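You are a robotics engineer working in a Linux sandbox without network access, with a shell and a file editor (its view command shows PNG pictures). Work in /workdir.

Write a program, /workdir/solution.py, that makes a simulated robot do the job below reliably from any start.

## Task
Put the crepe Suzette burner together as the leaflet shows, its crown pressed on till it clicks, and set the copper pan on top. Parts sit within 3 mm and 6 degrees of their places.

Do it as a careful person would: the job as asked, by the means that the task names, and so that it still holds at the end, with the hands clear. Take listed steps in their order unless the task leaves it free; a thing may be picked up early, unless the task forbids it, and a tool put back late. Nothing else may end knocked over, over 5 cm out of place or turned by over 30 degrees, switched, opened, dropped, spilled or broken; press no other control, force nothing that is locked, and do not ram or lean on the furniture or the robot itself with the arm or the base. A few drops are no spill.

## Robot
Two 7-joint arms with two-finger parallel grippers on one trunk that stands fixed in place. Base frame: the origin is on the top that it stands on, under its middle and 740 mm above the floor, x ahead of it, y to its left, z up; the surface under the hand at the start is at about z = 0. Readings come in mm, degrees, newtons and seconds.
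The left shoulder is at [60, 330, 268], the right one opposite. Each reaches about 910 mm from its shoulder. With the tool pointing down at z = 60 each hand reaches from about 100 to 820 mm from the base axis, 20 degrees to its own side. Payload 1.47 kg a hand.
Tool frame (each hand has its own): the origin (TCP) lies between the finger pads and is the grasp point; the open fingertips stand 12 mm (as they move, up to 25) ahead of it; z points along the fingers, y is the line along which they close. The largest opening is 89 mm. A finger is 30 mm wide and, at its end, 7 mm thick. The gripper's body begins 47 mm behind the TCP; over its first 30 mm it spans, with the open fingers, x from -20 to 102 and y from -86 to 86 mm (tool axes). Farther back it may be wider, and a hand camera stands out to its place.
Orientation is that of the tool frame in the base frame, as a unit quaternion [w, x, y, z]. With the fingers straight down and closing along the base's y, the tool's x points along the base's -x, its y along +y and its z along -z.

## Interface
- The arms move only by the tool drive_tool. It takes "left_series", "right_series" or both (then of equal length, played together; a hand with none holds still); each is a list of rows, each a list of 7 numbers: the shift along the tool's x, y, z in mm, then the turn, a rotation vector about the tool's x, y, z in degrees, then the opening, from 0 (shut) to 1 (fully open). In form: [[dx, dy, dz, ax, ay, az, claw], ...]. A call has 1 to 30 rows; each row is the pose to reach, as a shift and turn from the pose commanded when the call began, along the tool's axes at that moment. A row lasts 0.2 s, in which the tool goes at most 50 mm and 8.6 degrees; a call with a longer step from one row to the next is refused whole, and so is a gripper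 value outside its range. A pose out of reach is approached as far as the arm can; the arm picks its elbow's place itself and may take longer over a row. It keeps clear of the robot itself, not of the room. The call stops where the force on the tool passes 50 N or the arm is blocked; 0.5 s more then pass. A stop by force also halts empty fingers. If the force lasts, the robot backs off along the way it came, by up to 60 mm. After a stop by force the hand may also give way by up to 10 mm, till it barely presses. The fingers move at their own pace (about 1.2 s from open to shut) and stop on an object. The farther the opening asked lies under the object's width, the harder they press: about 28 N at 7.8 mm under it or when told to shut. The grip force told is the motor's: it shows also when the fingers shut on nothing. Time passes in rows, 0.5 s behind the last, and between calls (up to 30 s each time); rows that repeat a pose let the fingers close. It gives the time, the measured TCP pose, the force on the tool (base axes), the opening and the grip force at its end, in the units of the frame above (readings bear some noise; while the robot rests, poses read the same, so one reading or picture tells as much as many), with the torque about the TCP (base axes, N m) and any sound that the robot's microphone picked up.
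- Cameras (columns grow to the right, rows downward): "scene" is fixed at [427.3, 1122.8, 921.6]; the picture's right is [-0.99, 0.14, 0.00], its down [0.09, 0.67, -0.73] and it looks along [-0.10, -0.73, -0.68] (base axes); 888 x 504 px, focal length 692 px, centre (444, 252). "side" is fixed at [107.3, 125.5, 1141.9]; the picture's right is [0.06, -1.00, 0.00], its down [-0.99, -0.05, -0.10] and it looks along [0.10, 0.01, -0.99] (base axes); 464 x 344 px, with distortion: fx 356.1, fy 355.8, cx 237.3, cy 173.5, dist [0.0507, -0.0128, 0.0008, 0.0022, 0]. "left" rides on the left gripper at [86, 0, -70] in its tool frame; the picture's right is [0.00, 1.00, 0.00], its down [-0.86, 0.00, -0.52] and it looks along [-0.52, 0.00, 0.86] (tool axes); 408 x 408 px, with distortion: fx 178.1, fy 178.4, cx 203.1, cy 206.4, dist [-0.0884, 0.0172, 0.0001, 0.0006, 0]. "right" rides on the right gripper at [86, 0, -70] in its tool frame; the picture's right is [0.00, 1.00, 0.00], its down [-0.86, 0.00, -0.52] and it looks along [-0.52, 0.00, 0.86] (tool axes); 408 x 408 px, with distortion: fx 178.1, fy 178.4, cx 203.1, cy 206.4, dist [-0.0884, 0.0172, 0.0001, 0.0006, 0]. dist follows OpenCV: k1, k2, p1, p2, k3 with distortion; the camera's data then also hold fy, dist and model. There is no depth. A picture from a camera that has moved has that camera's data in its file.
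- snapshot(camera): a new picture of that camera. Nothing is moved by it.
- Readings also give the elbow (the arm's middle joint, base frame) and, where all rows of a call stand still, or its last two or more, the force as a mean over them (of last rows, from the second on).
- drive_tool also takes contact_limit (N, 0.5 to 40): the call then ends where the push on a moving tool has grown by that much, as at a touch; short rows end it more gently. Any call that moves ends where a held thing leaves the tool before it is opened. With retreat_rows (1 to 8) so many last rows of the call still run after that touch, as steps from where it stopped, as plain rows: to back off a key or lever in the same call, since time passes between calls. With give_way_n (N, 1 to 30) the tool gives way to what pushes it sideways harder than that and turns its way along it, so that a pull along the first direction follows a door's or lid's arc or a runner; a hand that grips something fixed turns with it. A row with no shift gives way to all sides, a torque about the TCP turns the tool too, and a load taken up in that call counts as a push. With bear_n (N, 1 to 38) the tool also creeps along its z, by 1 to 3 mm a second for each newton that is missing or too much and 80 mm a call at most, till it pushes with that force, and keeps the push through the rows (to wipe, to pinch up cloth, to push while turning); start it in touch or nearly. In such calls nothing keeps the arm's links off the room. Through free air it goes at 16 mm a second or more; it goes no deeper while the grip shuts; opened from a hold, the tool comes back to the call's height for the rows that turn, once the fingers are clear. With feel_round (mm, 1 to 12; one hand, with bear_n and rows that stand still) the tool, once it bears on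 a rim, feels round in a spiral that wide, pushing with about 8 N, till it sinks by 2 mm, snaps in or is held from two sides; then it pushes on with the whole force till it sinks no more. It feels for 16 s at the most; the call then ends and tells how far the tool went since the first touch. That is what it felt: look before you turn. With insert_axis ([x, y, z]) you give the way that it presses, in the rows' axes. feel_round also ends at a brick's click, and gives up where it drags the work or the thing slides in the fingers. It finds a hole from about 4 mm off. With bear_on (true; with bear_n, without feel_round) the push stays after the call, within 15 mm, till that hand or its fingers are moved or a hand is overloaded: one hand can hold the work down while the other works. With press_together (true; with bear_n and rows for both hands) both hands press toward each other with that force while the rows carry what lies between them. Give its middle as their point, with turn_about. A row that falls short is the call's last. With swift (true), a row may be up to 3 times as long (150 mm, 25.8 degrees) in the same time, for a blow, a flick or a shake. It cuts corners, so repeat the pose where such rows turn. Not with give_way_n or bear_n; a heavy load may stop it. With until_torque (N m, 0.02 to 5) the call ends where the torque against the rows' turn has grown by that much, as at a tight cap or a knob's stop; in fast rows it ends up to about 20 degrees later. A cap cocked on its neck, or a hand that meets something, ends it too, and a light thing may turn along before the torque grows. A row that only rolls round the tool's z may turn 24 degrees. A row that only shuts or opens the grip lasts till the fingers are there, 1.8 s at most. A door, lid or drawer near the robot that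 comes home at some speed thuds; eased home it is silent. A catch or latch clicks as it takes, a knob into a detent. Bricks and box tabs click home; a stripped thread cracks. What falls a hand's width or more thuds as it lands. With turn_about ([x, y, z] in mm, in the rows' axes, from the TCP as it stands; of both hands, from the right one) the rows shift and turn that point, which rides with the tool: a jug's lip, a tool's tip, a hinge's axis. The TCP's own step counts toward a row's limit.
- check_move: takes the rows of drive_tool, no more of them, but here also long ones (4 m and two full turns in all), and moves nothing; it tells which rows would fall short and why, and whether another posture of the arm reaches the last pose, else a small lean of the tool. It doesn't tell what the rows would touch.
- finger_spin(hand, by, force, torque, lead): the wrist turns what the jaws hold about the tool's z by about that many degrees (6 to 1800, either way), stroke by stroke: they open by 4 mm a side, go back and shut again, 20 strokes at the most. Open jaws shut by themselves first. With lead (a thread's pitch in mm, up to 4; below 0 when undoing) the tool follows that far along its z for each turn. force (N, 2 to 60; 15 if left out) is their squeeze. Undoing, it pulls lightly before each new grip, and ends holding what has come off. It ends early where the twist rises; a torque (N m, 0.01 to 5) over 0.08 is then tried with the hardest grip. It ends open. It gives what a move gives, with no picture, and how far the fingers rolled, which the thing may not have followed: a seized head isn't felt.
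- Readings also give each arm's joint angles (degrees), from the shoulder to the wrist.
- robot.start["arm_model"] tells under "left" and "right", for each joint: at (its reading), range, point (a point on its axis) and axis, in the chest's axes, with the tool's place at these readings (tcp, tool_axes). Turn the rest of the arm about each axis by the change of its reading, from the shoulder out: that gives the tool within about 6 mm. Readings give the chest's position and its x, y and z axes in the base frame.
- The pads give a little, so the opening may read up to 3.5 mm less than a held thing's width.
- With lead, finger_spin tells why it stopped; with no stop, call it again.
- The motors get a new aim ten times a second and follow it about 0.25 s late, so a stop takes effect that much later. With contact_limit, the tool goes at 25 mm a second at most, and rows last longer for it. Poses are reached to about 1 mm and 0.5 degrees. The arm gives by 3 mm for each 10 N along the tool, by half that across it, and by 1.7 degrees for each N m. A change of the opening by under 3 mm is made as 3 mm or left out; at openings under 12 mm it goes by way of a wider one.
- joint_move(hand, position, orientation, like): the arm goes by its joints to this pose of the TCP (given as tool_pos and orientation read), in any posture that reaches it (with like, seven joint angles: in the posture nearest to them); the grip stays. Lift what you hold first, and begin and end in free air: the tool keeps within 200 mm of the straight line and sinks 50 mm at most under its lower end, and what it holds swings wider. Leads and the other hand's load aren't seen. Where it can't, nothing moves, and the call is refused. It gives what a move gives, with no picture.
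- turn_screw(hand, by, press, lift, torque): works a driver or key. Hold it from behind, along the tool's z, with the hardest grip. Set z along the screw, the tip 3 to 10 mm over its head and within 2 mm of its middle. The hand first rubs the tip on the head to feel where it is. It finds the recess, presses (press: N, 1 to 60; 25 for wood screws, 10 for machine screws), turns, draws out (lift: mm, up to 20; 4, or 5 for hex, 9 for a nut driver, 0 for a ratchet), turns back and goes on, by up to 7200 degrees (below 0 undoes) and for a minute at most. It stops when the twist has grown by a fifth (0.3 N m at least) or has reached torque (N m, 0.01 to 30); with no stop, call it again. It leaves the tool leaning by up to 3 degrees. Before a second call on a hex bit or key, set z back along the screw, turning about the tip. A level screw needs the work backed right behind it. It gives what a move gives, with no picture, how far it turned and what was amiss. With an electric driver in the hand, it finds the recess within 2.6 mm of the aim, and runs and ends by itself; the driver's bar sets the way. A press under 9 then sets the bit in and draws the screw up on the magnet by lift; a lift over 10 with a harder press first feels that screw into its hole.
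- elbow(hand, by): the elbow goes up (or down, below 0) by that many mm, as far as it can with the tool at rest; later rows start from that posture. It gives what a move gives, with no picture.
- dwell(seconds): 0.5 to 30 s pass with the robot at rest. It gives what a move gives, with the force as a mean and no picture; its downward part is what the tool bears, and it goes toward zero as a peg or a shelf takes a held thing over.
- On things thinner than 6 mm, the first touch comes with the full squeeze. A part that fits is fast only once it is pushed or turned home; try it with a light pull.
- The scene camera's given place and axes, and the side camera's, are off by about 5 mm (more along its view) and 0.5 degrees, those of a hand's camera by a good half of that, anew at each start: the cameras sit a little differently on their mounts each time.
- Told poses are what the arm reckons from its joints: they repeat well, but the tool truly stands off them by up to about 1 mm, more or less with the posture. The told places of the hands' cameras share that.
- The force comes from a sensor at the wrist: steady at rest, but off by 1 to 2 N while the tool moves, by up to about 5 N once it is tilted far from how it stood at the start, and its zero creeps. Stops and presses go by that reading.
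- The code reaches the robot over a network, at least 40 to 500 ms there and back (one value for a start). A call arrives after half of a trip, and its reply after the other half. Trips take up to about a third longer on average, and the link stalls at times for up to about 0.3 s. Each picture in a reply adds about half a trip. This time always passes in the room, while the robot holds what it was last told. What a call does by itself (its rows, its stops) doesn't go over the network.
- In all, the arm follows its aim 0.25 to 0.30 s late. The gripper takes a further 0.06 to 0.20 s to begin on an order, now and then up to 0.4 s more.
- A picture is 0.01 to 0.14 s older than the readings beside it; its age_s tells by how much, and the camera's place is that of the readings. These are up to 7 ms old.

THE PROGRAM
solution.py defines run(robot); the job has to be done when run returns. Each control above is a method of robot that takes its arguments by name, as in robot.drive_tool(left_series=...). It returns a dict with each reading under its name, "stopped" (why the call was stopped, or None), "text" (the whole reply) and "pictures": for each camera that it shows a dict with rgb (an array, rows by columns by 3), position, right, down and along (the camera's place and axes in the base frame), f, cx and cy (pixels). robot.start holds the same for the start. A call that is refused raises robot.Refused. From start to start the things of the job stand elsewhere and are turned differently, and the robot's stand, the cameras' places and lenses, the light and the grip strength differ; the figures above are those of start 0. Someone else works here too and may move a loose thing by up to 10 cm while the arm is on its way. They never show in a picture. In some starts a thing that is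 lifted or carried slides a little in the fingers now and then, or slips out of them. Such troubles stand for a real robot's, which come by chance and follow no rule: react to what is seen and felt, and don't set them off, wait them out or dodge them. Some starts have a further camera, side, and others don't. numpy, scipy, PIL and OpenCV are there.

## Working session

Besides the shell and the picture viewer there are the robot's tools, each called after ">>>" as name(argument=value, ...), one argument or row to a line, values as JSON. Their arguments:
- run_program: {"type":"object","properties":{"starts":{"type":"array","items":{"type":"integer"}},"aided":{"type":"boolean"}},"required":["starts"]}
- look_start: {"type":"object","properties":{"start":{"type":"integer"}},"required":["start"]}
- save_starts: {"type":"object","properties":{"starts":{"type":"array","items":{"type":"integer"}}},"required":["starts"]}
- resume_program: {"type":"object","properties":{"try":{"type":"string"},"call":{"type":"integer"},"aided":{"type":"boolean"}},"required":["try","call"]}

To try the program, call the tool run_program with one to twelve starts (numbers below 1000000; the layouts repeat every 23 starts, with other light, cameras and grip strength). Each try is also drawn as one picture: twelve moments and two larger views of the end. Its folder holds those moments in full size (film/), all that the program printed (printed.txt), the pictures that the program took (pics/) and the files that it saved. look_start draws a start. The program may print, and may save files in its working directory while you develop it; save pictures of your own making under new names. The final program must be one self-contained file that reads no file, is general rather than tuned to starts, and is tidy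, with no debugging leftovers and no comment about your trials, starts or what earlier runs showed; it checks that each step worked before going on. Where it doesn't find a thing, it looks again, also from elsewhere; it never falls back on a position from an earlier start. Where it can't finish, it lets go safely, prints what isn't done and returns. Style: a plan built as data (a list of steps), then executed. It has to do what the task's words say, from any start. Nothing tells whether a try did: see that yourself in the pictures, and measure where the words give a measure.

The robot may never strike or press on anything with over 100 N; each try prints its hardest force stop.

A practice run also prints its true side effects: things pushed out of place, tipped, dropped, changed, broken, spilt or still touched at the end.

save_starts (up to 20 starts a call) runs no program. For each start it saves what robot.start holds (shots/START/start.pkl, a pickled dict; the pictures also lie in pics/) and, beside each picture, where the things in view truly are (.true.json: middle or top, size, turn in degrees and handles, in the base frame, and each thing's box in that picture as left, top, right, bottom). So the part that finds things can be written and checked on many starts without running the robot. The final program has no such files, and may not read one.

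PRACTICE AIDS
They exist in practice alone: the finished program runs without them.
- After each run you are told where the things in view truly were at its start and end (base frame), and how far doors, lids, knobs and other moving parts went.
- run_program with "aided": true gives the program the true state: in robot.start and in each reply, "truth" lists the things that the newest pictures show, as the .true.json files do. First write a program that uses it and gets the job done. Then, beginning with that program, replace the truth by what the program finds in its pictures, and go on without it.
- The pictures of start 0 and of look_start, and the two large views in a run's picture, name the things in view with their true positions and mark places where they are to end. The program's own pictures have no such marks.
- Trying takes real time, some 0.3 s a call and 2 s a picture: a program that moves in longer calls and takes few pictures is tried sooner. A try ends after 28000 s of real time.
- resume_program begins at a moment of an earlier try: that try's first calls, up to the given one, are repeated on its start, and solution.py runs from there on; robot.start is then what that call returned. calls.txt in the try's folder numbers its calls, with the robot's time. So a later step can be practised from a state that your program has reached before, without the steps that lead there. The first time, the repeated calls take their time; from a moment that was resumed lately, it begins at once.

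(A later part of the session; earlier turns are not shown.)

```bash
cd /workdir && cat src/a_geom.py src/b_arm.py src/c_parts.py
```

```text
from contextlib import suppress
from dataclasses import dataclass, replace
from functools import cached_property
from itertools import cycle, product
from typing import Callable

import cv2
import numpy as np
from scipy.fft import fft2, ifft2, next_fast_len
from scipy.optimize import least_squares
from scipy.sparse.csgraph import dijkstra
from scipy.spatial.transform import Rotation

# ----------------------------------------------------------------------------
# Geometry. Lengths are in mm, angles in degrees, poses are 4 x 4 matrices.
# ----------------------------------------------------------------------------

X, Y, Z = 0, 1, 2


def spin(axis, degrees):
    """Rotation matrices about one coordinate axis."""
    angle = np.radians(np.asarray(degrees, float))
    i, j = ((1, 2), (2, 0), (0, 1))[axis]
    matrix = np.zeros(angle.shape + (3, 3))
    matrix[..., axis, axis] = 1
    matrix[..., i, i] = matrix[..., j, j] = np.cos(angle)
    matrix[..., j, i] = np.sin(angle)
    matrix[..., i, j] = -np.sin(angle)
    return matrix


def frame(position=(0, 0, 0), rotation=np.eye(3)):
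    pose = np.zeros(np.shape(position)[:-1] + (4, 4))
    pose[..., :3, :3], pose[..., :3, 3], pose[..., 3, 3] = rotation, position, 1
    return pose


def shift(x=0.0, y=0.0, z=0.0):
    return frame((x, y, z))


def turn(axis, degrees):
    return frame(rotation=spin(axis, degrees))


def upright(x, y, z=0.0, yaw=0.0):
    return frame((x, y, z), spin(Z, yaw))


def inverse(pose):
    return frame(-pose[:3, :3].T @ pose[:3, 3], pose[:3, :3].T)


def carry(pose, points):
    return np.asarray(points, float) @ pose[:3, :3].T + pose[:3, 3]


def from_twist(twist):
    """The pose for a shift and a rotation vector."""
    return frame(twist[..., :3], Rotation.from_rotvec(twist[..., 3:], degrees=True).as_matrix())


def to_twist(pose):
    return np.r_[pose[:3, 3], Rotation.from_matrix(pose[:3, :3]).as_rotvec(degrees=True)]


def wrap(degrees, period=360):
    return (np.asarray(degrees) + period / 2) % period - period / 2


def heading(vector):
    return float(np.degrees(np.arctan2(vector[1], vector[0])))


def yaw_of(pose):
    return heading(pose[:3, X])


def lean_of(pose):
    return float(np.degrees(np.arccos(np.clip(pose[Z, Z], -1, 1))))


def length(vectors):
    return np.linalg.norm(vectors, axis=-1)


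def between(values, low, high):
    return (values > low) & (values < high)


@dataclass
class Block:
    """A box with rounded upright edges that stands on its pose; a cylinder is all rounding."""

    pose: np.ndarray
    height: float
    radius: float = 0.0
    half_x: float = 0.0
    half_y: float = 0.0
    bore: float = 0.0
    trust: float = 1.0       # gaps count so many times over where the block's place is known closely
    least: float = -np.inf   # no gap counts as less, for a place that is only better avoided

    def placed(self, pose, trust=1.0):
        return replace(self, pose=pose @ self.pose, trust=trust)

    def distance(self, points):
        x, y, z = np.moveaxis((points - self.pose[:3, 3]) @ self.pose[:3, :3], -1, 0)
        beside = corner_distance(abs(x) - self.half_x, abs(y) - self.half_y) - self.radius
        if self.bore:
            beside = np.maximum(beside, self.bore - np.hypot(x, y))
        return corner_distance(beside, np.maximum(-z, z - self.height))

    def balls(self):
        """Balls (x, y, z, radius) that roughly fill a block that is no wider than long."""
        radius = self.radius + self.half_y
        inset = min(radius / 2, self.height / 2)
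        return placed_balls(self.pose, np.array([
            (x, 0, z, radius) for x in np.arange(-self.half_x, self.half_x + 1, 22.0)
            for z in np.arange(inset, self.height - inset + 1, 20.0)]))


def placed_balls(pose, balls):
    return np.c_[carry(pose, balls[:, :3]), balls[:, 3]]


def corner_distance(a, b):
    """Signed distance from the quadrant in which both a and b are negative."""
    return np.hypot(np.maximum(a, 0), np.maximum(b, 0)) + np.minimum(np.maximum(a, b), 0)


# ----------------------------------------------------------------------------
# The arms: kinematics, bulk and paths through free air
# ----------------------------------------------------------------------------

UPPER_ARM = np.array([52.5, 0, 293.0])
FOREARM = np.array([-77.5, 0, 342.5])
WRIST_TO_TCP = np.array([-76.0, 0, 247.0])
FINGERS_DOWN = frame(rotation=np.diag([-1.0, 1, -1]))
CAMERA = shift(86, 0, -70) @ turn(Y, -31.15) @ turn(Z, 90)
FULL_GAP = 89.0
JOINT_WEIGHT = np.array([1, 1, 0.7, 0.8, 0.5, 0.5, 0.2])
PATH_SEARCHES = ((25, 50), (13, 120), (5, 500))  # the margins that a way should keep, and the tries with each
CARRY_MARGIN = 20.0
MOST_AZIMUTH = 150.0    # no arm swings round behind its shoulder
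OWN_MARGIN = 5.0        # added where an arm comes near itself
FINGERTIP_GRACE = 18.0  # fingertips may come this much nearer to the table
CARRY_HEIGHTS = (15, 45, 80, 120, 165)

# Balls (link, x, y, z, radius) that cover the left arm; the right one is its mirror image.
LINK_BALLS = np.array([
    (1, 0, -60, 0, 60), (1, 0, -52, 70, 60), (1, 0, -15, 130, 58), (1, 0, 0, 190, 55),
    (2, 25, 0, 245, 55), (2, 52, 0, 293, 58),
    (3, 0, 72, 0, 60), (3, -62, 70, 45, 62), (3, -77, 30, 110, 60), (3, -77, 0, 170, 52),
    (4, 0, 20, -120, 50), (4, 0, 55, -60, 46), (4, 0, 55, 0, 50),
    (5, 0, 0, 0, 50), (5, -76, 0, -5, 52), (5, -76, 0, 40, 48), (5, -76, 0, 85, 48)])
UPPER_BALLS, LOWER_BALLS = slice(0, 4), slice(10, None)

# The pole that stands between the arms.
POLE = [Block(shift(), 50, radius=52), Block(shift(), 110, radius=25),
        Block(shift(-20, 0, 83), 28, radius=20, half_x=77, half_y=13),
        Block(shift(0, 0, 105) @ turn(Y, -15.3), 760, radius=24),
        Block(shift(-60, 0, 780), 200, radius=60, half_x=130)]
FENCE = Block(shift(-1100), 2000, half_x=1000)  # no arm crosses over behind the pole


def finger_reach(gap):
    """How far the fingertips stand ahead of the TCP at this opening."""
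    return np.sqrt(55**2 - (gap / 2 - 8.9) ** 2) - 30


def gripper_balls(gap):
    """Balls (x, y, z, radius) in the tool frame that cover the gripper and its camera."""
    y, z = gap / 2, finger_reach(gap)
    finger = [(x, y + 4, z - back, 5) for x in (-10, 0, 10) for back in (5, 15, 25)]
    finger += [(x, y + 10, z - 36, 10) for x in (-6, 6)]
    linkage = [(0, y + 18, z - 48, 16), (0, y + 25, z - 61, 19), (0, y / 2 + 32, -72, 22)]
    side = np.array(finger + linkage + [(0, 33, -68, 29), (0, 24, -100, 37), (0, 48, -155, 15)])
    middle = [(0, 0, -68, 29), (0, 0, -135, 45), (-40, 0, -90, 22), (-40, 0, -112, 22),
              (98, 0, -82, 22), (72, 0, -100, 13), (50, 0, -116, 13)]
    return np.vstack([side, side * (1, -1, 1, 1), middle])


def effort(turns):
    """How much it takes to turn the joints by these angles."""
    return length(turns * JOINT_WEIGHT)


def passage(start, goal, step=1.5):
    return np.linspace(start, goal, int(effort(goal - start) / step) + 2)


def grow(tree, target, free):
    """Extend a tree, a list of ways from its root, towards a posture. Gives the new way, if it gets anywhere."""
    way = tree[effort(np.array([way[-1] for way in tree]) - target).argmin()]
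    postures = passage(way[-1], target)
    reached = np.cumprod(free(postures)).sum()
    if reached < min(5, len(postures)):
        return None
    tree.append(way + [target if reached == len(postures) else postures[reached * 3 // 4]])
    return tree[-1]


def shortened(way, free):
    """The way without the postures that can be left out."""
    for index in range(len(way) - 1, 1, -1):
        if free(passage(way[0], way[index])).all():
            return way[:1] + shortened(way[index:], free)
    return way[:1] + shortened(way[1:], free) if way else way


def cheapest(nodes, costs, free):
    """The cheapest free way from the first of some postures to the second, or None. Cost 0 means no leg.

    Legs are tested only when they lie on the way; those next to a blocked one become dearer.
    """
    checked = set()
    while len(checked) < 800:
        before = dijkstra(costs, indices=1, return_predecessors=True)[1]
        route = [0]
        while route[-1] > 1 or len(route) == 1:
            route.append(before[route[-1]])
        if route[-1] < 0:
            break
        fresh = [leg for leg in zip(route, route[1:]) if leg not in checked]
        if not fresh:
            return list(nodes[route])
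        for a, b in fresh:
            checked |= {(a, b), (b, a)}
            if not free(passage(nodes[a], nodes[b])).all():
                costs[a, b] = costs[b, a] = 0
                costs[[a, b]] *= 1.2
                costs[:, [a, b]] *= 1.2
    return None


class Arm:
    """The geometry of one arm. Joint angles come singly or as rows."""

    def __init__(self, name, start):
        model = start["arm_model"][name]
        self.shoulder = np.add(start["chest position"], model["point"][0])
        self.side = np.sign(self.shoulder[Y])
        self.sense = np.where(np.arange(7) % 2, 1, model["axis"][0][Z])
        self.low, self.high = np.array(model["range"]).T
        self.low[0], self.high[0] = -MOST_AZIMUTH, MOST_AZIMUTH
        foot = shift(*self.shoulder[:2])
        self.column = [Block(foot, 20, radius=64), Block(foot, 325, radius=52),
                       Block(foot @ shift(-60), 90, radius=10, half_x=30, half_y=25)]
        self.shoulder_room = Block(foot @ shift(z=205), 200, radius=120)

    def links(self, joints):
        """The place and the axes of each link; the last one is the tool."""
        angles = np.asarray(joints, float) * self.sense
        place = np.broadcast_to(self.shoulder, angles.shape[:-1] + (3,))
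        axes, links = np.eye(3), []
        for index, offset in enumerate((None, None, None, UPPER_ARM, FOREARM, None, WRIST_TO_TCP)):
            if offset is not None:
                place = place + axes @ offset
            axes = axes @ spin(Y if index % 2 else Z, angles[..., index] + 180 * (index == 6))
            links.append((place, axes))
        return links

    def tool(self, joints):
        return frame(*self.links(joints)[-1])

    def balls(self, joints, tool_balls):
        """Centres and radii of the balls that cover the arm and what rides on its tool."""
        links = self.links(joints)
        groups = [LINK_BALLS[LINK_BALLS[:, 0] == index, 1:4] * (1, self.side, 1) for index in range(6)]
        centres = [place[..., None, :] + group @ np.swapaxes(axes, -1, -2)
                   for (place, axes), group in zip(links, groups + [tool_balls[:, :3]])]
        return np.concatenate(centres, -2), np.r_[LINK_BALLS[:, 4], tool_balls[:, 3]]

    def gaps(self, joints, tool_balls, room):
        """How near the arm comes to the table, to itself and to each of the room's blocks."""
        centres, radii = self.balls(joints, tool_balls)
        lower = centres[..., LOWER_BALLS, :]
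        own = length(lower[..., None, :] - centres[..., None, UPPER_BALLS, :]) - radii[UPPER_BALLS]
        own = np.min([own.min(-1)] + [block.distance(lower) for block in self.column], 0)
        gaps = [centres[..., Z] - radii + np.where(radii <= 10, FINGERTIP_GRACE, 0),
                own - radii[LOWER_BALLS] - OWN_MARGIN]
        gaps += [np.maximum((block.distance(centres) - radii) * block.trust, block.least) for block in room]
        return np.stack([gap.min(-1) for gap in gaps], -1)

    def clearance(self, joints, tool_balls, room):
        return self.gaps(joints, tool_balls, room).min(-1)

    def postures(self, pose):
        """Joint angles that put the tool there, sampled along the elbow's free swing."""
        axes = pose[:3, :3] * (-1, -1, 1)
        away = axes.T @ (pose[:3, 3] - self.shoulder)
        j7 = wrap(heading((-away[X], away[Y])) + np.arange(-180, 180, 3.0))
        wrist_axes = axes @ spin(Z, -j7)
        span = pose[:3, 3] - wrist_axes @ WRIST_TO_TCP - self.shoulder
        upper, fore = length(UPPER_ARM), length(FOREARM)
        with np.errstate(invalid="ignore"):
            j4 = np.degrees(np.arccos((length(span) ** 2 - upper**2 - fore**2) / (2 * upper * fore))
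                            + np.arctan2(*UPPER_ARM[::2]) - np.arctan2(*FOREARM[::2]))
            by_elbow = spin(Y, -j4) @ UPPER_ARM + FOREARM
            by_wrist = np.einsum("nji,nj->ni", wrist_axes, span)
            roll = np.degrees(np.arcsin(-by_wrist[:, Y] / by_elbow[:, X]))
        found = []
        for j5 in (roll, wrap(180 - roll)):
            j6 = wrap(np.degrees(np.arctan2(by_elbow[:, X] * np.cos(np.radians(j5)), by_elbow[:, Z])
                                 - np.arctan2(by_wrist[:, X], by_wrist[:, Z])))
            ball = wrist_axes @ spin(Y, -j6) @ spin(Z, -j5) @ spin(Y, -j4)
            for way in (1, -1):
                j1 = np.degrees(np.arctan2(way * ball[:, 1, 2], way * ball[:, 0, 2]))
                j2 = np.degrees(way * np.arccos(np.clip(ball[:, 2, 2], -1, 1)))
                j3 = np.degrees(np.arctan2(way * ball[:, 2, 1], -way * ball[:, 2, 0]))
                found.append(np.stack([j1, j2, j3, j4, j5, j6, j7], 1))
        joints = np.concatenate(found) * self.sense
        return joints[between(joints, self.low + 4, self.high - 4).all(1)]

    def strain(self, joints):
        """How awkward postures are: twisted, straight at elbow or wrist, or near the joints' ends."""
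        spare = np.minimum(joints - self.low, self.high - joints)
        return ((joints[..., 2] / 45) ** 2 + (joints[..., 4] / 70) ** 2 + (joints[..., 6] / 200) ** 2
                + ((np.maximum(22 - spare, 0) / 10) ** 2).sum(-1)
                + (np.maximum(68 - joints[..., 3], 0) / 8) ** 2
                + (np.maximum(20 - abs(joints[..., 5]), 0) / 10) ** 2)

    def nearest(self, pose, joints):
        """The posture for this pose that lies closest to the given one, if there is any."""
        found = self.postures(pose)
        return found[effort(found - joints).argmin()] if len(found) else None

    def freedom(self, ends, tool_balls, room, margin):
        """A test of postures on a way between two ends: they keep a margin, as far as the ends allow."""
        at_ends = self.gaps(ends, tool_balls, room)

        def free(joints):
            needed = (at_ends - 3 + 0.7 * effort(joints[:, None] - ends)[..., None]).min(1)
            return (self.gaps(joints, tool_balls, room) > np.minimum(needed, margin)).all(1)

        return free

    def path(self, start, goal, tool_balls, room):
        """Postures to pass through from start to goal in free air, both included, or None."""
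        ends, chance = np.array([start, goal]), np.random.default_rng(0)

        def aim(nearby):
            if chance.random() < 0.4:
                return chance.normal(nearby, 9 / JOINT_WEIGHT)
            back, out = chance.uniform((-10, -30), (45, 30))
            middle = start + chance.random() * (goal - start) + (0, -back, 0, -out, 0, back + out, 0)
            return chance.normal(middle, chance.uniform(0, 15) / JOINT_WEIGHT)

        for margin, rounds in PATH_SEARCHES:
< truncated lines 352-398 >
...le]


def line(start, end, step=EDGE_STEP):
    span = np.subtract(end, start, dtype=float)
    count = max(2, round(length(span) / step))
    share = np.arange(1, count + 1)[:, None] / (count + 1)
    return np.c_[start + share * span, np.tile(span / length(span), (count, 1))]


def rings(radii, z, x=0.0, y=0.0):
    return np.vstack([circle(radius, z, x, y) for radius in radii])


def stripes(x0, x1, ys, z):
    return np.vstack([line((x0, y, z), (x1, y, z)) for y in ys])


def plate(outline, half):
    """The edges of a plate with this outline in x and z."""
    sides = [line((a[0], y, a[1]), (b[0], y, b[1])) for a, b in zip(outline, outline[1:]) for y in (-half, half)]
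    corners = [line((x, -half, z), (x, half, z), 1.0) for x, z in dict.fromkeys(outline)]
    return np.vstack(sides + corners)


def box(x0, x1, half, z0, z1):
    return plate([(x0, z0), (x0, z1), (x1, z1), (x1, z0), (x0, z0)], half)


def moved(pose, edges):
    return np.c_[carry(pose, edges[:, :3]), edges[:, 3:] @ pose[:3, :3].T]


@dataclass
class Grasp:
    tool: np.ndarray    # the tool's pose in the part's frame
    width: float
    opening: float
    cost: float
    inset: float = 0.0  # so much of the way in and out goes along the fingers

    @property
    def release(self):
        return min(self.opening, self.width + 12)

    def balls(self, gap):
        """The gripper's bulk at the grasp and on its way there along the fingers."""
        balls = gripper_balls(gap)
        return np.vstack([balls, balls - (0, 0, self.inset, 0)]) if self.inset else balls


def pinches(place, width, opening, tilts=(0, 15, -15, 30, -30, 45, -45), cost=0.0):
    """Grasps whose fingertips reach down to `place` and close along its y, upright or leaning."""
    grasps = []
    for tilt in tilts:
        lean = np.sin(np.radians(tilt))
        tool = place @ shift(z=(15 - 20 * abs(lean)) * abs(lean)) @ turn(Y, tilt) @ turn(Z, 180) @ FINGERS_DOWN
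        tool = tool @ shift(-20 * lean, 0, -finger_reach(width))
        grasps.append(Grasp(tool, width, opening, cost + abs(tilt) / 12 + (tilt < 0)))
    return grasps


@dataclass(eq=False)
class Shape:
    name: str
    edges: np.ndarray
    solid: Callable      # solid(x, y, z) is true inside the thing
    bulk: list           # blocks that enclose it
    marks: list = ()     # (kind, level samples, weight): what it is known by from afar
    drums: list = ()     # upright cylinders as blocks, whose outline depends on the view
    period: float = 360  # it is the same after a turn by so much; 0 if it is round
    grasps: list = ()
    lookalikes: list = ()  # poses in which it looks nearly the same
    sides: list = ()       # poses in which it comes to lie if it falls over
    side_marks: list = ()

    def attitude(self, pose):
        """The way of resting on the table, upright or on a side, that is nearest to this pose."""
        return max([UPRIGHT, *self.sides], key=lambda attitude: attitude[Z, :3] @ pose[Z, :3])

    def outline(self, eye):
        """Its edges for an eye at this place in its frame."""
        edges = [self.edges]
        for drum in self.drums:
            towards = carry(inverse(drum.pose), eye)[:2]
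            if length(towards) > drum.radius:
                aside = np.degrees(np.arccos(drum.radius / length(towards)))
                side = line((drum.radius + 0.01, 0, 0), (drum.radius + 0.01, 0, drum.height))
                edges += [moved(drum.pose @ turn(Z, heading(towards) + way * aside), side) for way in (-1, 1)]
        return np.vstack(edges)


def joined(members):
    """One shape made of several (shape, pose); the first gives it its name."""
    def solid(*coordinates):
        points = np.stack(coordinates, -1)
        return np.any([shape.solid(*np.moveaxis(carry(inverse(pose), points), -1, 0)) for shape, pose in members], 0)

    return replace(members[0][0], solid=solid,
                   edges=np.vstack([moved(pose, shape.edges) for shape, pose in members]),
                   drums=[drum.placed(pose) for shape, pose in members for drum in shape.drums])


def base_shape():
    """The post with its notch stands towards -y."""
    post = [plate([(x * 14.5, 16), (x * 9.6, 71.8)], 7.35) for x in (-1, 1)]
    post.append(plate([(-4.55, 64.8), (4.55, 64.8)], 7.35))
    steps = [circle(*step) for step in ((84.8, 1.8), (84.8, 12), (80.9, 16), (56.1, 16), (53.4, 24),
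                                        (31.1, 24), (31.1, 32.2), (27.3, 32.2))]

    def solid(x, y, z):
        r = np.hypot(x, y)
        body = z < np.interp(r, [53.4, 56, 56.05, 80.9, 84.7, 84.75], [24, 22, 16, 16, 12, -99])
        top = np.interp(abs(x), [4.55, 7.6, 9.6, 14.5, 14.6], [64.8, 71.8, 71.8, 16, -99])
        return (z > 1.8) & (body | between(r, 27.3, 31.1) & (z < 32.2) | between(y, -69.8, -55.1) & (z < top))

    return Shape(
        "burner base", np.vstack(steps + [moved(shift(0, -62.45), np.vstack(post))]), solid,
        bulk=[Block(shift(), 16, 85), Block(shift(), 24, 56), Block(shift(), 32, 31, bore=26),
              Block(shift(0, -62.5), 72, half_x=12, half_y=7.5)],
        marks=[(EDGE, circle(84.8, 10), 0.3), (DARK, rings((45, 75), 16), 0.3), (WARM, circle(29, 32), 0.2),
               (WARM, rings((3, 6), 62, 0, -62), 0.1), (WARM, rings((3, 6), 32, 0, -62), 0.1)])


def cup_shape():
    def solid(x, y, z):
        r = np.hypot(x, y)
        return (r < 25) & between(z, 0, np.where(r > 21.85, 36, 4))

    return Shape(
        "fuel cup", np.vstack([rings((25, 21.85), 36), circle(25, 0), circle(21.85, 4)]), solid,
        bulk=[Block(shift(), 36, 25)],
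        marks=[(EDGE, circle(25, 36), 0.4), (EDGE, circle(21.85, 36), 0.6), (EDGE, circle(23, 3), 0.3),
               (WARM, rings((5, 12, 19), 36), -1.0)],
        drums=[Block(shift(z=2), 33, 25)], period=0, grasps=pinches(shift(z=12), 50, 70))


def wick_shape():
    def solid(x, y, z):
        return between(z, 0, np.interp(np.hypot(x, y), [5.2, 6.95, 7, 20.9, 21], [54, 51, 26, 26, -99]))

    return Shape(
        "wick block", np.vstack([rings((21, 7), 26), circle(21, 1.5), circle(5.2, 54)]), solid,
        bulk=[Block(shift(), 26, 21), Block(shift(), 54, 7)],
        marks=[(EDGE, circle(21, 26), 0.5), (EDGE, circle(21, 3), 0.3), (WARM, rings((2, 4), 36), 0.25),
               (WARM, rings((2, 4), 46), 0.25), (WARM, rings((17, 26), 26), -0.5)],
        drums=[Block(shift(z=3), 22, 21), Block(shift(z=27), 24, 7)],
        period=0, grasps=pinches(shift(z=35), 14, 34))


def crown_shape():
    def solid(x, y, z):
        return between(np.hypot(x, y), 7.8, 29) & between(z, 0, 14)

    return Shape(
        "burner crown", np.vstack([rings((29, 7.8), 14), circle(29, 0)]), solid,
        bulk=[Block(shift(), 14, 29)],
        marks=[(EDGE, circle(29, 14), 0.5), (EDGE, circle(7.8, 14), 0.15), (WARM, rings((13, 19, 25), 14), 0.45),
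               (WARM, rings((39, 45), 14), -0.6)],
        drums=[Block(shift(z=1), 12, 29)], period=0, grasps=pinches(shift(z=2.5), 58, 78))


def regulator_shape():
    """The disc lies at the origin and the arm runs along x."""
    edges = [circle(25, z, arc=(10, 350)) for z in (0, 3.1)] + [stripes(26, 83, (-3.7, 3.7), z) for z in (0, 3.1)]
    edges += [circle(2.54, 3.1, *(spin(Z, angle) @ (18.57, 0, 0))[:2]) for angle in range(0, 360, 30)]
    edges += [rings((11.57, 7.64), 11), circle(11.57, 3.1), box(84.1, 119.7, 7.7, 0, 14)]

    def solid(x, y, z):
        r = np.hypot(x, y)
        return ((between(r, 7.64, 25) | between(x, 20, 90) & (abs(y) < 3.7)) & between(z, 0, 3.1)
                | between(r, 7.64, 11.57) & between(z, 0, 11)
                | between(x, 84.1, 119.7) & (abs(y) < 7.7) & between(z, 0, 14))

    grasps = pinches(upright(100, 0, 3, 180), 16, 36) + pinches(upright(100, 0, 3, 0), 16, 36, cost=4)
    for yaw in (0, 45, 135, 180, 225, 315):
        grasps += pinches(upright(0, 0, 4.8, yaw), 23.1, 40, cost=4)
    return Shape(
        "flame regulator", np.vstack(edges), solid,
        bulk=[Block(shift(), 3, 25), Block(shift(), 11, 11.6), Block(shift(55), 3, half_x=35, half_y=4),
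              Block(shift(102), 14, half_x=18, half_y=7.7)],
        marks=[(EDGE, circle(25, 3), 0.35), (EDGE, stripes(28, 82, (-3.7, 3.7), 3), 0.3),
               (EDGE, stripes(86, 118, (-8.5, 8.5), 10), 0.2), (DARK, stripes(88, 116, (-4, 0, 4), 10), 0.4),
               (DARK, stripes(70, 135, (-24, 24), 10), -0.4), (WARM, rings((12, 20), 3), -0.4)],
        grasps=grasps)


NOTCHES = (90, -30, 210)


def guard_shape():
    """The window faces -y, as the base's post does."""
    edges = []
    for radius in (57, 60):
        front = -np.sqrt(radius**2 - 15**2)
        edges += [circle(radius, 0, arc=(-73, 253)), circle(radius, 62, arc=(-103, -77))]
        edges += [line((x, front, 0), (x, front, 62)) for x in (-15, 15)]
        edges += [circle(radius, 84, arc=(angle + 5, angle + 115)) for angle in NOTCHES]
    notch = moved(shift(0, -58.33), plate([(-4.5, 84), (-4.5, 70), (4.5, 70), (4.5, 84)], 1.5))
    edges += [moved(turn(Z, angle + 90), notch) for angle in NOTCHES]

    def solid(x, y, z):
        in_notch = (abs(wrap(np.degrees(np.arctan2(y, x)) - 90, 120)) < 4.55) & (z > 70)
        in_window = (abs(x) < 15) & (y < 0) & (z < 62)
        return between(np.hypot(x, y), 57, 60) & between(z, 0, 84) & ~in_notch & ~in_window

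    grasps = [grasp for angle in NOTCHES for offset in (30, 60, 90) for way in (90, -90)
              for grasp in pinches(turn(Z, angle + offset) @ upright(57.7, 0, 60, way), 5, 26, (0, 15, -15))]
    return Shape(
        "wind guard", np.vstack(edges), solid,
        bulk=[Block(shift(), 84, 60, bore=57)],
        marks=[(EDGE, rings((56.5, 60.5), 84), 0.5), (WARM, circle(58.5, 76), 0.35), (WARM, circle(58.5, 32), 0.35)],
        drums=[Block(shift(z=2), 81, 60)], grasps=grasps, lookalikes=[turn(Z, 120), turn(Z, 240)])


def support_shape():
    """The slot that straddles the guard's wall lies at the origin, the tall tip towards x."""
    outline = [(-14.6, 0), (-14.6, 16), (-34.6, 30.3), (-34.6, 42.2), (17.5, 42.2), (22.5, 49),
               (29, 49), (29, 32.3), (14.6, 16), (14.6, 0)]

    def solid(x, y, z):
        top = np.interp(x, [17.5, 22.5], [42.2, 49])
        bottom = np.interp(x, [-34.6, -14.6, -14.5, 14.5, 14.6, 29], [30.3, 16, 0, 0, 16, 32.3])
        return (abs(y) < 3.95) & between(x, -34.6, 29) & between(z, bottom, top)

    grasps = pinches(upright(21, 0, 24, 180), 8, 22) + pinches(upright(-22, 0, 25, 0), 8, 22, cost=0.5)
    grasps += [grasp for yaw in (0, 180) for grasp in pinches(upright(0, 0, 33, yaw), 8, 22, cost=4)]
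    sides = {way: shift(z=4) @ turn(X, 90 * way) @ shift(z=-30) for way in (1, -1)}
    for way, facing in product(sides, (1, -1)):
        towards_top = facing * np.array([45, 35, 55, 15, 0, -15])
        lying = pinches(upright(-2.8, -7 * way, 1, -90 * way * facing), 63.6, 80, towards_top, cost=5)
        lying += pinches(upright(-5, 8.9 * way, 1, 90 - 90 * facing), 42.2, 54, (0, 15, -15), cost=5)
        grasps += [replace(grasp, tool=inverse(sides[way]) @ grasp.tool) for grasp in lying]
    edges = plate(outline, 4)
    around = np.vstack([line((-46, 0, z), (41, 0, z), 3) for z in range(-10, 60, 3)])
    inside = solid(*around[:, :3].T)
    return Shape(
        "pan support", edges, solid,
        bulk=[Block(shift(-3, 0, 16), 30, half_x=32, half_y=4), Block(shift(), 16, half_x=15, half_y=4)],
        marks=[(EDGE, stripes(-33, 27, (-4, 4), 42), 0.4), (DARK, stripes(-32, 26, (-1, 1), 38), 0.5),
               (DARK, stripes(-50, 45, (-24, 24), 38), -0.7)],
        grasps=grasps, lookalikes=[shift(-5) @ turn(Z, 180)], sides=list(sides.values()),
        side_marks=[(EDGE, edges[edges[:, Y] == 4] * (1, 0, 1, 1, 1, 1), 0.5), (DARK, around[inside], 0.7),
                    (DARK, around[~inside], -0.8)])


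SLOTS = [shift(0, y, 4) for y in (-45, 0, 45)]


def rack_shape():
    def solid(x, y, z):
        return (abs(x) < 30) & (abs(y) < 65) & between(z, 0, 16)

    edges = box(-30, 30, 65, 0, 16)
    return Shape(
        "slotted block", edges, solid,
        bulk=[Block(shift(), 16, half_x=30, half_y=65)],
        marks=[(EDGE, edges[edges[:, Z] == 16], 0.6), (WARM, stripes(-26, 26, (-59, -22, 22, 59), 16), 0.6),
               (WARM, stripes(-26, 26, (-80, 80), 16), -0.3), (DARK, stripes(-24, 24, (-45, 0, 45), 38), 0.2),
               (DARK, stripes(-60, 60, (-90, 90), 16), -0.2)],
        period=180)


def pan_shape():
    """The bowl lies at the origin and the handle runs along x."""
    handle = [(91, 23), (112, 35), (200, 43), (200, 34.6), (112, 26.6), (95, 17)]

    def solid(x, y, z):
        r = np.hypot(x, y)
        return ((r < 89.8) & between(z - np.interp(r, [69, 89.8], [2, 27]), -3, -0.2)
                | (abs(y) < 7.4) & between(x, 89, 200)
                & between(z - np.interp(x, [91, 112, 200], [23, 35, 43]), -8.4, 0))

    on_wall = shift(76, 0, 9.8) @ turn(Y, 39.8)
    grasps = [replace(grasp, inset=34) for angle in range(20, 341, 16) for way in (90, -90) for grasp in
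              pinches(turn(Z, angle) @ on_wall @ turn(Z, way), 3, 12, [0], 6 - 6 * np.cos(np.radians(angle)))]
    return Shape(
        "copper pan", np.vstack([circle(89.8, 27), circle(69, 2), plate(handle, 7.4)]), solid,
        bulk=[Block(shift(), 28, 90), Block(shift(145, 0, 20), 24, half_x=55, half_y=7.4)],
        marks=[(EDGE, circle(89.8, 26), 0.45), (EDGE, circle(69, 3), 0.3),
               (WARM, stripes(105, 195, (-3, 3), 36), 0.35)],
        grasps=grasps)


def leaflet_shape():
    """A board that leans back towards y, with three rows of drawings on it and a wall behind it."""
    sheet = shift(0, -94) @ turn(X, 62.5)

    def printed(middles, half, up):
        return moved(sheet, np.vstack([line((x - half, up, 0), (x + half, up, 0), 4) for x in middles]))

    def solid(x, y, z):
        return (abs(x) < 210) & (y < 45) & between(z, 0, (y + 93) * 1.9)

    rules = [printed([0], 205, up) for up in (0, 90, 178, 265, 297)]
    columns = [moved(sheet, line((x, 92, 0), (x, 265, 0), 4)) for x in (-210, -100, 0, 100, 210)]
    wall = Block(shift(0, 610), 2000, half_x=3000, half_y=500)
    odds_and_ends = Block(shift(0, 50), 140, half_x=3000, half_y=70, least=8)
    drawings, paper = (-150, -50, 50, 145), (-100, 0, 100)
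    return Shape(
        "leaflet", np.vstack(rules + columns), solid,
        bulk=[Block(sheet @ shift(0, 150, -100), 102, half_x=212, half_y=152), wall, odds_and_ends],
        marks=[(INK, printed(drawings, 22, 195), 0.35), (INK, printed(paper, 12, 228), -0.3),
               (INK, printed(drawings, 20, 114), 0.35), (INK, printed(paper, 16, 114), -0.35),
               (INK, printed((-117, 82), 20, 40), 0.3), (INK, printed((-178, -45, 0, 25), 18, 40), -0.35)])


BASE, CUP, WICK, CROWN, REGULATOR = base_shape(), cup_shape(), wick_shape(), crown_shape(), regulator_shape()
GUARD, SUPPORT, RACK, PAN = guard_shape(), support_shape(), rack_shape(), pan_shape()
LEAFLET = leaflet_shape()
```

```bash
cd /workdir && sed -n 255,292p src/b_arm.py; sed -n 1,22p src/c_parts.py; cat src/d_vision.py src/e_reach.py
```

```text
        def aim(nearby):
            if chance.random() < 0.4:
                return chance.normal(nearby, 9 / JOINT_WEIGHT)
            back, out = chance.uniform((-10, -30), (45, 30))
            middle = start + chance.random() * (goal - start) + (0, -back, 0, -out, 0, back + out, 0)
            return chance.normal(middle, chance.uniform(0, 15) / JOINT_WEIGHT)

        for margin, rounds in PATH_SEARCHES:
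            free = self.freedom(ends, tool_balls, room, margin)
            trees = [[start]], [[goal]]
            for count in range(rounds):
                tree, other = trees if count % 2 else trees[::-1]
                target = aim(tree[chance.integers(len(tree))][-1]) if count else goal
                branch = grow(tree, np.clip(target, self.low + 4, self.high - 4) if count else goal, free)
                meeting = branch and grow(other, branch[-1], free)
                if meeting and np.allclose(meeting[-1], branch[-1]):
                    way = branch + meeting[::-1]
                    return shortened(way if count % 2 else way[::-1], free)
        return None

    def low_path(self, guide, tool_balls, room):
        """Short legs near a path through free air that keep a load level and close above the table."""
        guide = np.vstack([passage(a, b, 7)[:-1] for a, b in zip(guide, guide[1:])] + guide[-1:])
        end, chance = self.tool(guide[-1]), np.random.default_rng(0)
        on_table = end[Z, 3] - (carry(end, tool_balls[:, :3])[:, Z] - tool_balls[:, 3]).min()
        nodes = [guide[0], guide[-1], *guide[1:-1]]
        for posture in chance.choice(np.vstack([guide, passage(guide[0], guide[-1], 10)]), 300):
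            tool = self.tool(posture)
            place = chance.normal(tool[:2, 3], chance.uniform(20, 100))
            axes = spin(Z, chance.normal(yaw_of(tool @ inverse(end)), 10)) @ end[:3, :3]
            nodes += [self.nearest(frame([*place, on_table + height], axes), posture) for height in CARRY_HEIGHTS]
        nodes = np.array([node for node in nodes if node is not None])
        free = self.freedom(nodes[:2], tool_balls, room, CARRY_MARGIN)
        nodes = nodes[free(nodes)]
        tools, efforts = self.tool(nodes), effort(nodes[:, None] - nodes)
        risks = np.maximum(tools[:, Z, 3] - on_table, 0) / 30 + 40 * (1 - tools[:, Z, :3] @ end[Z, :3])
        short = (length(tools[:, None, :3, 3] - tools[:, :3, 3]) < 140) & (efforts < 35)
        return cheapest(nodes, short * (efforts + 5) * (1 + np.add.outer(risks, risks)), free)


# ----------------------------------------------------------------------------
# The things on the table. Each has its own frame, with z = 0 under its foot.
# ----------------------------------------------------------------------------

EDGE_STEP = 2.0
EDGE, DARK, WARM, INK = "edge", "dark", "warm", "ink"
UPRIGHT = np.eye(4)


def circle(radius, z, x=0.0, y=0.0, arc=(0, 360)):
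    """Edge samples: rows of a point and the edge's direction there."""
    count = round(np.radians(arc[1] - arc[0]) * radius / EDGE_STEP)
    angle = np.radians(arc[0] + (np.arange(count) + 0.5) / count * (arc[1] - arc[0]))
    cos, sin = np.cos(angle), np.sin(angle)
    return np.c_[x + radius * cos, y + radius * sin, z + 0 * angle, -sin, cos, 0 * angle]


def line(start, end, step=EDGE_STEP):
    span = np.subtract(end, start, dtype=float)
    count = max(2, round(length(span) / step))


# ----------------------------------------------------------------------------
# Seeing: things are picked out on charts of the table, then fitted by their edges
# ----------------------------------------------------------------------------

FAR = 1e5


def edge_tensor(image, blur):
    """The products of the colour gradients, as three channels."""
    smooth = cv2.GaussianBlur(image, (0, 0), blur)
    dx, dy = (cv2.Sobel(smooth, -1, *order, scale=0.125) for order in ((1, 0), (0, 1)))
    return np.dstack([(a * b) @ np.full(3, 1 / 3, np.float32) for a, b in ((dx, dx), (dx, dy), (dy, dy))])


def sample(image, places, how=cv2.INTER_LINEAR):
    return cv2.remap(image, places.astype(np.float32), None, how)


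def edge_fields(tensor, faint, spreads):
    """Thinned edges as two channels, the cosine and sine of twice their direction, blurred by each spread."""
    doubled = tensor[..., 2] - tensor[..., 0] - 2j * tensor[..., 1]
    strength, across = np.sqrt(abs(doubled)), np.angle(-doubled) / 2
    places = np.dstack(np.indices(strength.shape, np.float32)[::-1])
    step = np.dstack([np.cos(across), np.sin(across)])
    crest = (strength >= sample(strength, places + step)) & (strength > sample(strength, places - step))
    doubled *= crest / (strength**2 + faint**2)
    field = np.dstack([doubled.real, doubled.imag])
    return [cv2.GaussianBlur(field, (0, 0), spread) * (2.3 * spread) for spread in spreads]


def doubled_direction(directions):
    x, y = np.moveaxis(directions, -1, 0)[:2]
    return np.stack([x * x - y * y, 2 * x * y], -1) / (x * x + y * y + 1e-12)[..., None]


def gripper_solid(gap):
    def solid(x, y, z):
        back, aside = finger_reach(gap) + 2 - z, abs(y) - gap / 2
        finger = (abs(x) < 17) & between(back, 0, 90) & between(aside, -1, np.interp(back, [25, 60], [11, 44]))
        links = (abs(x) < 17) & (back > 48) & between(aside, -14, 0)
        return finger | links | (abs(x) < 30) & (abs(y) < 62) & between(z, -140, -38)
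    return solid


def camera_pose(picture):
    axes = Rotation.from_matrix(np.c_[picture["right"], picture["down"], picture["along"]])
    return frame(picture["position"], axes.as_matrix())


class View:
    """One picture, with its camera and with the parts of the robot that are in its way."""

    def __init__(self, picture, mount, robot_balls, tool=None, gap=FULL_GAP):
        self.rgb = np.asarray(picture["rgb"], np.uint8)
        self.told = camera_pose(picture)
        self.pose = self.told @ mount
        self.focal = np.float32([picture["f"], picture.get("fy", picture["f"])])
        self.centre = np.float32([picture["cx"], picture["cy"]])
        self.distortion = np.float32(picture.get("dist", np.zeros(5)))
        self.tool = tool
        self.screens = [] if tool is None else [(tool, gripper_solid(gap))]
        self.depth = self.clear_depth(robot_balls)
        if tool is not None:
            robot_balls = np.vstack([robot_balls, placed_balls(tool, gripper_balls(gap)[:-3])])
        self.open = np.float32(self.clear_depth(robot_balls) == FAR)
        self.zoom = 1 if tool is None else 2
        enlarged = cv2.resize(np.float32(self.rgb), None, fx=self.zoom, fy=self.zoom, interpolation=cv2.INTER_CUBIC)
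        self.tensor = edge_tensor(enlarged, self.zoom / 2) * self.zoom**2

    @cached_property
    def fields(self):
        """Edges blurred widely and narrowly."""
        return [cv2.resize(field, self.rgb.shape[1::-1], interpolation=cv2.INTER_AREA)
                for field in edge_fields(self.tensor, 3.0, (2.5 * self.zoom, self.zoom))]

    @cached_property
    def lit(self):
        """How far each pixel's surroundings are bright enough for edges to show."""
        grey = cv2.blur(self.rgb.mean(2), (3, 3))
        brightest = cv2.dilate(grey, np.ones((5, 5))) / np.percentile(grey[self.open > 0], 85)
        return np.clip((brightest - 0.12) / 0.16, 0.1, 1).astype(np.float32)

    @cached_property
    def tints(self):
        """How dark and how warm in colour each pixel is beside the table."""
        pixels = self.rgb[self.open > 0]
        low, high = np.percentile(pixels.sum(1), (55, 92))
        table = np.median(pixels[between(pixels.sum(1), low - 1, high + 1)], 0)
        relative = (cv2.GaussianBlur(np.float32(self.rgb), (0, 0), 0.6) + 6) / np.float32(table + 6)
        warm = np.clip((np.log(relative[..., 0] / relative[..., 2]) - 0.25) / 0.3, 0, 1)
        return {DARK: np.clip((0.62 - relative.mean(2)) / 0.2, 0, 1) * (1 - warm), WARM: warm}

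    def pixels(self, points):
        """Where points, given in the camera's frame, lie in the picture."""
        flat = np.clip(points[..., :2] / np.maximum(points[..., 2:], 1), -2.5, 2.5)
        k1, k2, p1, p2, k3 = self.distortion
        r2 = flat[..., :1] ** 2 + flat[..., 1:] ** 2
        skew = np.array([p2, p1])
        bent = flat * (1 + r2 * (k1 + r2 * (k2 + r2 * k3)) + 2 * (flat @ skew)[..., None]) + r2 * skew
        return bent * self.focal + self.centre

    def project(self, poses, edges):
        """The pixels of edge samples, and the step in pixels from one sample to the next."""
        axes = np.swapaxes(poses[..., :3, :3], -1, -2)
        points = edges[:, :3] @ axes + poses[..., None, :3, 3]
        pixels = self.pixels(points)
        return pixels, (self.pixels(points + 0.1 * EDGE_STEP * edges[:, 3:] @ axes) - pixels) * 10

    def clear_depth(self, balls):
        """How far each pixel sees before it meets one of these balls."""
        depth = np.full(self.rgb.shape[:2], FAR, np.float32)
        centres = carry(inverse(self.pose), balls[:, :3])
        around = circle(6, 0)[:, :3] / 6
        for index in np.argsort(-length(centres)):
            centre, radius = centres[index], balls[index, 3]
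            if centre[Z] > 0.7 * radius:
                rim = self.pixels(around @ np.linalg.svd(centre[None])[2][::-1] * radius + centre)
                cv2.fillConvexPoly(depth, cv2.convexHull(rim.round().astype(np.int32)), length(centre))
        return np.pad(depth[3:-3, 3:-3], 3)

    def visible(self, shape, pose, screens):
        """The edges of a shape at this pose that neither it nor anything else hides."""
        eye = self.pose[:3, 3]
        edges = shape.outline(carry(inverse(pose), eye))
        pixels, steps = self.project(inverse(self.pose) @ pose, edges)
        in_front = length(carry(pose, edges[:, :3]) - eye) < sample(self.depth, pixels[None], cv2.INTER_NEAREST)[0]
        edges = edges[in_front & (length(steps) > 0.15)]
        for place, solid in [(pose, shape.solid), *self.screens, *screens]:
            points = carry(inverse(place) @ pose, edges[:, :3])
            rays = carry(inverse(place), eye) - points
            reach = length(rays)[:, None]
            share = np.minimum(np.linspace(1.5, min(reach.max(initial=2), 330), 170) / reach, 1)
            inside = solid(*(points.T[..., None] + rays.T[..., None] * share).astype(np.float32))
            edges = edges[~inside.any(1)]
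        return edges

    def seek(self, pixels, normals, reach):
        """How far along each normal the picture has an edge, and how distinct it is."""
        offsets = np.arange(-reach, reach + 0.01, 0.25)
        places = (pixels[:, None] + offsets[:, None] * normals[:, None]) * self.zoom + (self.zoom - 1) / 2
        xx, xy, yy = np.moveaxis(sample(self.tensor, places, cv2.INTER_CUBIC), -1, 0)
        a, b = normals[:, :1], normals[:, 1:]
        across = np.sqrt(np.maximum(xx * a * a + 2 * xy * a * b + yy * b * b, 0))
        along = np.sqrt(np.maximum(xx + yy - across**2, 0))[:, 1:-1]
        before, here, after = across[:, :-2], across[:, 1:-1], across[:, 2:]
        crest = (here > before) & (here >= after) & (here > 2.5) & (here > 2 * along)
        merit = crest * np.sqrt(here) * np.exp(-2 * (offsets[1:-1] / reach) ** 2)
        best = np.arange(len(pixels)), merit.argmax(1)
        bend = np.minimum(before[best] - 2 * here[best] + after[best], -1e-6)
        between_samples = np.clip(0.125 * (before[best] - after[best]) / bend, -0.25, 0.25)
        return offsets[1:-1][best[1]] + between_samples, crest[best] * np.minimum(here[best] / 10, 1)


def adjust(sights, seen_from, spread, reaches=(3, 2, 1.5, 1.25)):
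    """Fit some numbers so that edges meet the pictures; also tell how much of each sight then does.

    A sight is a view with the edges that show in it. seen_from(view, numbers) gives their pose
    in that camera, and spread how far from zero the numbers may be expected.
    """
    numbers, nudges = np.zeros(len(spread)), np.eye(len(spread)) * 0.01
    for reach in reaches:
        rows = []
        for view, edges in sights:
            poses = np.array([seen_from(view, numbers + nudge) for nudge in [0, *nudges]])
            pixels, steps = view.project(poses, edges)
            normals = steps[0, :, ::-1] * (1, -1) / length(steps[0])[:, None]
            offsets, distinct = view.seek(pixels[0], normals, reach)
            slopes = ((pixels[1:] - pixels[0]) * normals).sum(-1).T / 0.01
            extent = np.minimum(length(steps[0]) / 2, 1) * sample(view.lit, pixels[:1])[0]
            rows.append((slopes, offsets, distinct, extent))
        slopes, offsets, distinct, _ = map(np.concatenate, zip(*rows))
        worth = np.concatenate([extent / (1 + extent.sum() / 60) for *_, extent in rows])
        change, prior = np.zeros(len(spread)), np.diag(1 / np.square(spread))
        for _ in range(5):
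            weights = worth * distinct / (0.2 + (offsets - slopes @ change) ** 2 * (1.6 / reach) ** 2)
            weighted = slopes.T * weights
            change = np.linalg.solve(weighted @ slopes + prior, weighted @ offsets - prior @ numbers)
        numbers = numbers + change
    tallies = [(extent @ ((distinct > 0) & (abs(offsets - slopes @ change) < 0.6)), extent.sum())
               for slopes, offsets, distinct, extent in rows]
    return numbers, np.array(tallies)


def agreement(sights, poses, sharp):
    """How well the edges of the sights lie on edges in the pictures, for each of many poses."""
    total, extent = np.zeros(len(poses)), 10.0
    for view, edges in sights:
        pixels, steps = view.project(inverse(view.pose) @ poses, edges[::1 + len(edges) // 300])
        field = sample(view.fields[sharp], pixels)
        weights = np.minimum(length(steps[0]) / 2, 1)
        total += np.minimum((field * doubled_direction(steps)).sum(-1), 1) @ weights
        extent += weights.sum()
    return total / extent


@dataclass
class Fit:
    pose: np.ndarray
    score: float   # the share of its visible edges that the pictures bear out
    extent: float  # how much of its edges is visible, in pairs of pixels

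    def __lt__(self, other):
        return self.score < other.score


def sights_of(shape, pose, views, screens):
    sights = [(view, view.visible(shape, pose, screens)) for view in views]
    return [sight for sight in sights if len(sight[1]) > 3]


def fit(shape, pose, views, spread, screens=(), pivot=None, hunt=True):
    """Fit a shape's pose. It may be off by about `spread`, a twist about the pivot frame."""
    pivot = pose if pivot is None else pivot
    spread = np.maximum(spread, 0.01)
    local = inverse(pivot) @ pose
    sights = sights_of(shape, pose, views, screens)
    if sights and hunt:
        best, chance = np.zeros(6), np.random.default_rng(0)
        for scale, sharp in ((1, 0), (0.5, 0), (0.3, 1), (0.12, 1)):
            twists = best + np.vstack([np.zeros(6), chance.normal(0, scale * spread, (300, 6))])
            merit = agreement(sights, pivot @ from_twist(twists) @ local, sharp)
            best = twists[(merit - 0.004 * length(twists / spread) ** 2).argmax()]
        local = from_twist(best) @ local
        sights = sights_of(shape, pivot @ local, views, screens)
    if not sights:
        return Fit(pose, 0.0, 0.0)
    twist, tallies = adjust(sights, lambda view, twist: inverse(view.pose) @ pivot @ from_twist(twist) @ local,
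                            spread, (2, 1.5, 1.25, 1.25))
    matched, extent = tallies.sum(0)
    return Fit(pivot @ from_twist(twist) @ local, matched / (extent + 3), extent)


def plainest(fits, slack=0.06):
    """The first of some ever freer fits that is about as good as the best."""
    return next(found for found in fits if found.score > max(fits).score - slack - 7 / (found.extent + 20))


def best_turn(shape, pose, views, screens):
    """The pose, turned about its own upright to where the shape's edges agree best."""
    coarse = [pose @ turn(Z, yaw) for yaw in range(0, 360, 30)]
    fine = frame(np.zeros((15, 3)), spin(Z, np.arange(-14, 15, 2)))
    merits = [agreement(sights_of(shape, middle, views, screens), middle @ fine, 0) for middle in coarse]
    i, j = np.unravel_index(np.argmax(merits), np.shape(merits))
    return coarse[i] @ fine[j]


def mounting(shape, views, poses, screens):
    """How a hand's camera truly sits, from the poses that one thing seemed to have in its views."""
    spread = np.array([3, 3, 3, 0.4, 0.4, 0.4, 8, 8, 0.5, 0.1, 0.1, 4])
    sights = [(view, view.visible(shape, pose, screens)) for view, pose in zip(views, poses)]

    def seen_from(view, numbers):
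        return inverse(view.told @ from_twist(numbers[:6])) @ stand @ from_twist(numbers[6:])

    def misfit(numbers):
        return np.concatenate([numbers / spread] + [
            np.subtract(*view.project(np.array([seen_from(view, numbers), inverse(view.pose) @ pose]),
                                      edges[::10])[0]).ravel() for (view, edges), pose in zip(sights, poses)])

    stand = upright(*poses[-1][:2, 3], 0, yaw_of(poses[-1]))
    rough = least_squares(misfit, np.zeros(12)).x
    rest, tallies = adjust(sights, lambda view, numbers: seen_from(view, rough + numbers), spread)
    return from_twist((rough + rest)[:6]), stand @ from_twist((rough + rest)[6:]), min(np.divide(*tallies.T))


class Chart:
    """What some views show of a stretch of the table, mapped from above at any height."""

    def __init__(self, views, low, high, cell=2.0):
        self.views, self.cell, self.spectra = views, cell, {}
        counts = [next_fast_len(int(span / cell)) for span in np.subtract(high, low)]
        self.places = np.dstack(np.indices(counts[::-1])[::-1]) * cell + low

    def spectrum(self, kind, z):
        """The evidence for edges or for a tint at this height, ready for correlating."""
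        if (kind, z) not in self.spectra:
            total, weights = 0, 0.01
            plane = np.float32(np.dstack([self.places, np.full(self.places.shape[:2], z)]))
            for view in self.views:
                points = cv2.transform(plane, inverse(view.pose)[:3])
                pixels = view.pixels(points)
                footprint = length(points) ** 3 / float(view.focal[0] ** 2 * abs(view.pose[Z, 3] - z))
                weight = sample(view.open, pixels) / footprint
                if kind == EDGE:
                    tensor = edge_tensor(sample(np.float32(view.rgb), pixels, cv2.INTER_CUBIC), 0.7)
                    evidence = edge_fields(tensor, self.cell * 0.8, [1.0])[0] @ np.complex64([1, 1j])
                elif kind == INK:
                    grey = cv2.blur(sample(view.rgb.mean(2), pixels), (3, 3)) + 20
                    paper = cv2.morphologyEx(grey, cv2.MORPH_CLOSE, np.ones((round(100 / self.cell),) * 2))
                    evidence = np.clip((0.88 - grey / paper) / 0.15, 0, 1)
                else:
                    evidence = sample(view.tints[kind], pixels)
                total, weights = total + weight * evidence, weights + weight
            self.spectra[kind, z] = fft2((total / weights).astype(np.complex64))
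        return self.spectra[kind, z]

    def likeness(self, marks, pose):
        """How much each place looks like these marks, if they are posed so about it."""
        total = 0
        for kind, samples, weight in marks:
            samples = moved(pose, samples)
            stencil = np.zeros(self.places.shape[:2], np.complex64)
            columns, rows = np.round(samples[:, :2] / self.cell).astype(int).T
            values = doubled_direction(samples[:, 3:]) @ (1, 1j) if kind == EDGE else 1
            np.add.at(stencil, (rows, columns), values * weight / len(samples))
            total = total + self.spectrum(kind, round(samples[0, Z])) * fft2(stencil).conj()
        return ifft2(total).real

    def candidates(self, shape, allowed, count):
        """The likeliest poses of a shape among the allowed places, with their likeness."""
        yaws = np.arange(0, 360, 4.5)
        ways = [(shape.marks, turn(Z, yaw)) for yaw in yaws[yaws <= (shape.period if shape is not GUARD else 0)]]
        ways += [(shape.side_marks, turn(Z, yaw) @ side) for side in shape.sides for yaw in yaws[::2]]
        best, best_way = np.full(allowed.shape, -1.0), np.zeros(allowed.shape, int)
        for index, way in enumerate(ways):
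            likeness = self.likeness(*way)
            best_way[likeness > best] = index
            best = np.maximum(best, likeness)
        self.spectra.clear()
        best, found = np.where(allowed, best, -1), []
        for _ in range(count):
            peak = np.unravel_index(best.argmax(), best.shape)
            found.append((shift(*self.places[peak]) @ ways[best_way[peak]][1], best[peak]))
            best[length(self.places - self.places[peak]) < 20] = -1
        return found


# ----------------------------------------------------------------------------
# Choosing how an arm takes a part and sets it down
# ----------------------------------------------------------------------------

@dataclass
class Stance:
    cost: float
    tool: np.ndarray    # the tool's pose at the foot of an upright stroke
    joints: np.ndarray  # the posture at its top


def crowding(clearance):
    return np.where(clearance < 3, np.inf, (np.maximum(22 - clearance, 0) / 8) ** 2)


def stance(arm, tool, rise, balls, room, limit=np.inf, like=None):
    """The best way to work an upright stroke that ends at this pose, if one costs less than limit."""
    options = arm.postures(tool)
    costs = arm.strain(options)
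    if like is not None:
        wrist_flips = options[:, 5] * like[5] < 0
        costs = costs + effort(options - like) / 60 + 5 * wrist_flips
    order = np.argsort(costs)[:120:3]
    order = order[costs[order] < limit]
    if not len(order):
        return None
    costs = costs[order] + crowding(arm.clearance(options[order], balls, room))
    if costs.min() >= limit:
        return None
    stroke = [options[order[costs.argmin()]]]
    for height in np.linspace(0, rise, 4)[1:]:
        joints = arm.nearest(shift(z=height) @ tool, stroke[-1])
        if joints is None or abs(joints - stroke[-1]).max() > 28:
            return None
        stroke.append(joints)
    stroke = np.array(stroke)
    along = arm.strain(stroke) + crowding(arm.clearance(stroke, balls, room))
    cost = costs.min() + along.max() - along[0]
    return Stance(cost, tool, stroke[-1]) if cost < limit else None


def best_stance(arm, tools, rise, balls, room, limit=np.inf, like=None):
    best = None
    for tool in tools if limit > 0 else ():
        best = stance(arm, tool, rise, balls, room, best.cost if best else limit, like) or best
    return best


def turns_of(shape, pose):
    """All the poses that come to the same for this shape."""
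    return [pose @ turn(Z, yaw) for yaw in np.arange(0, 360, shape.period or 15)]
```

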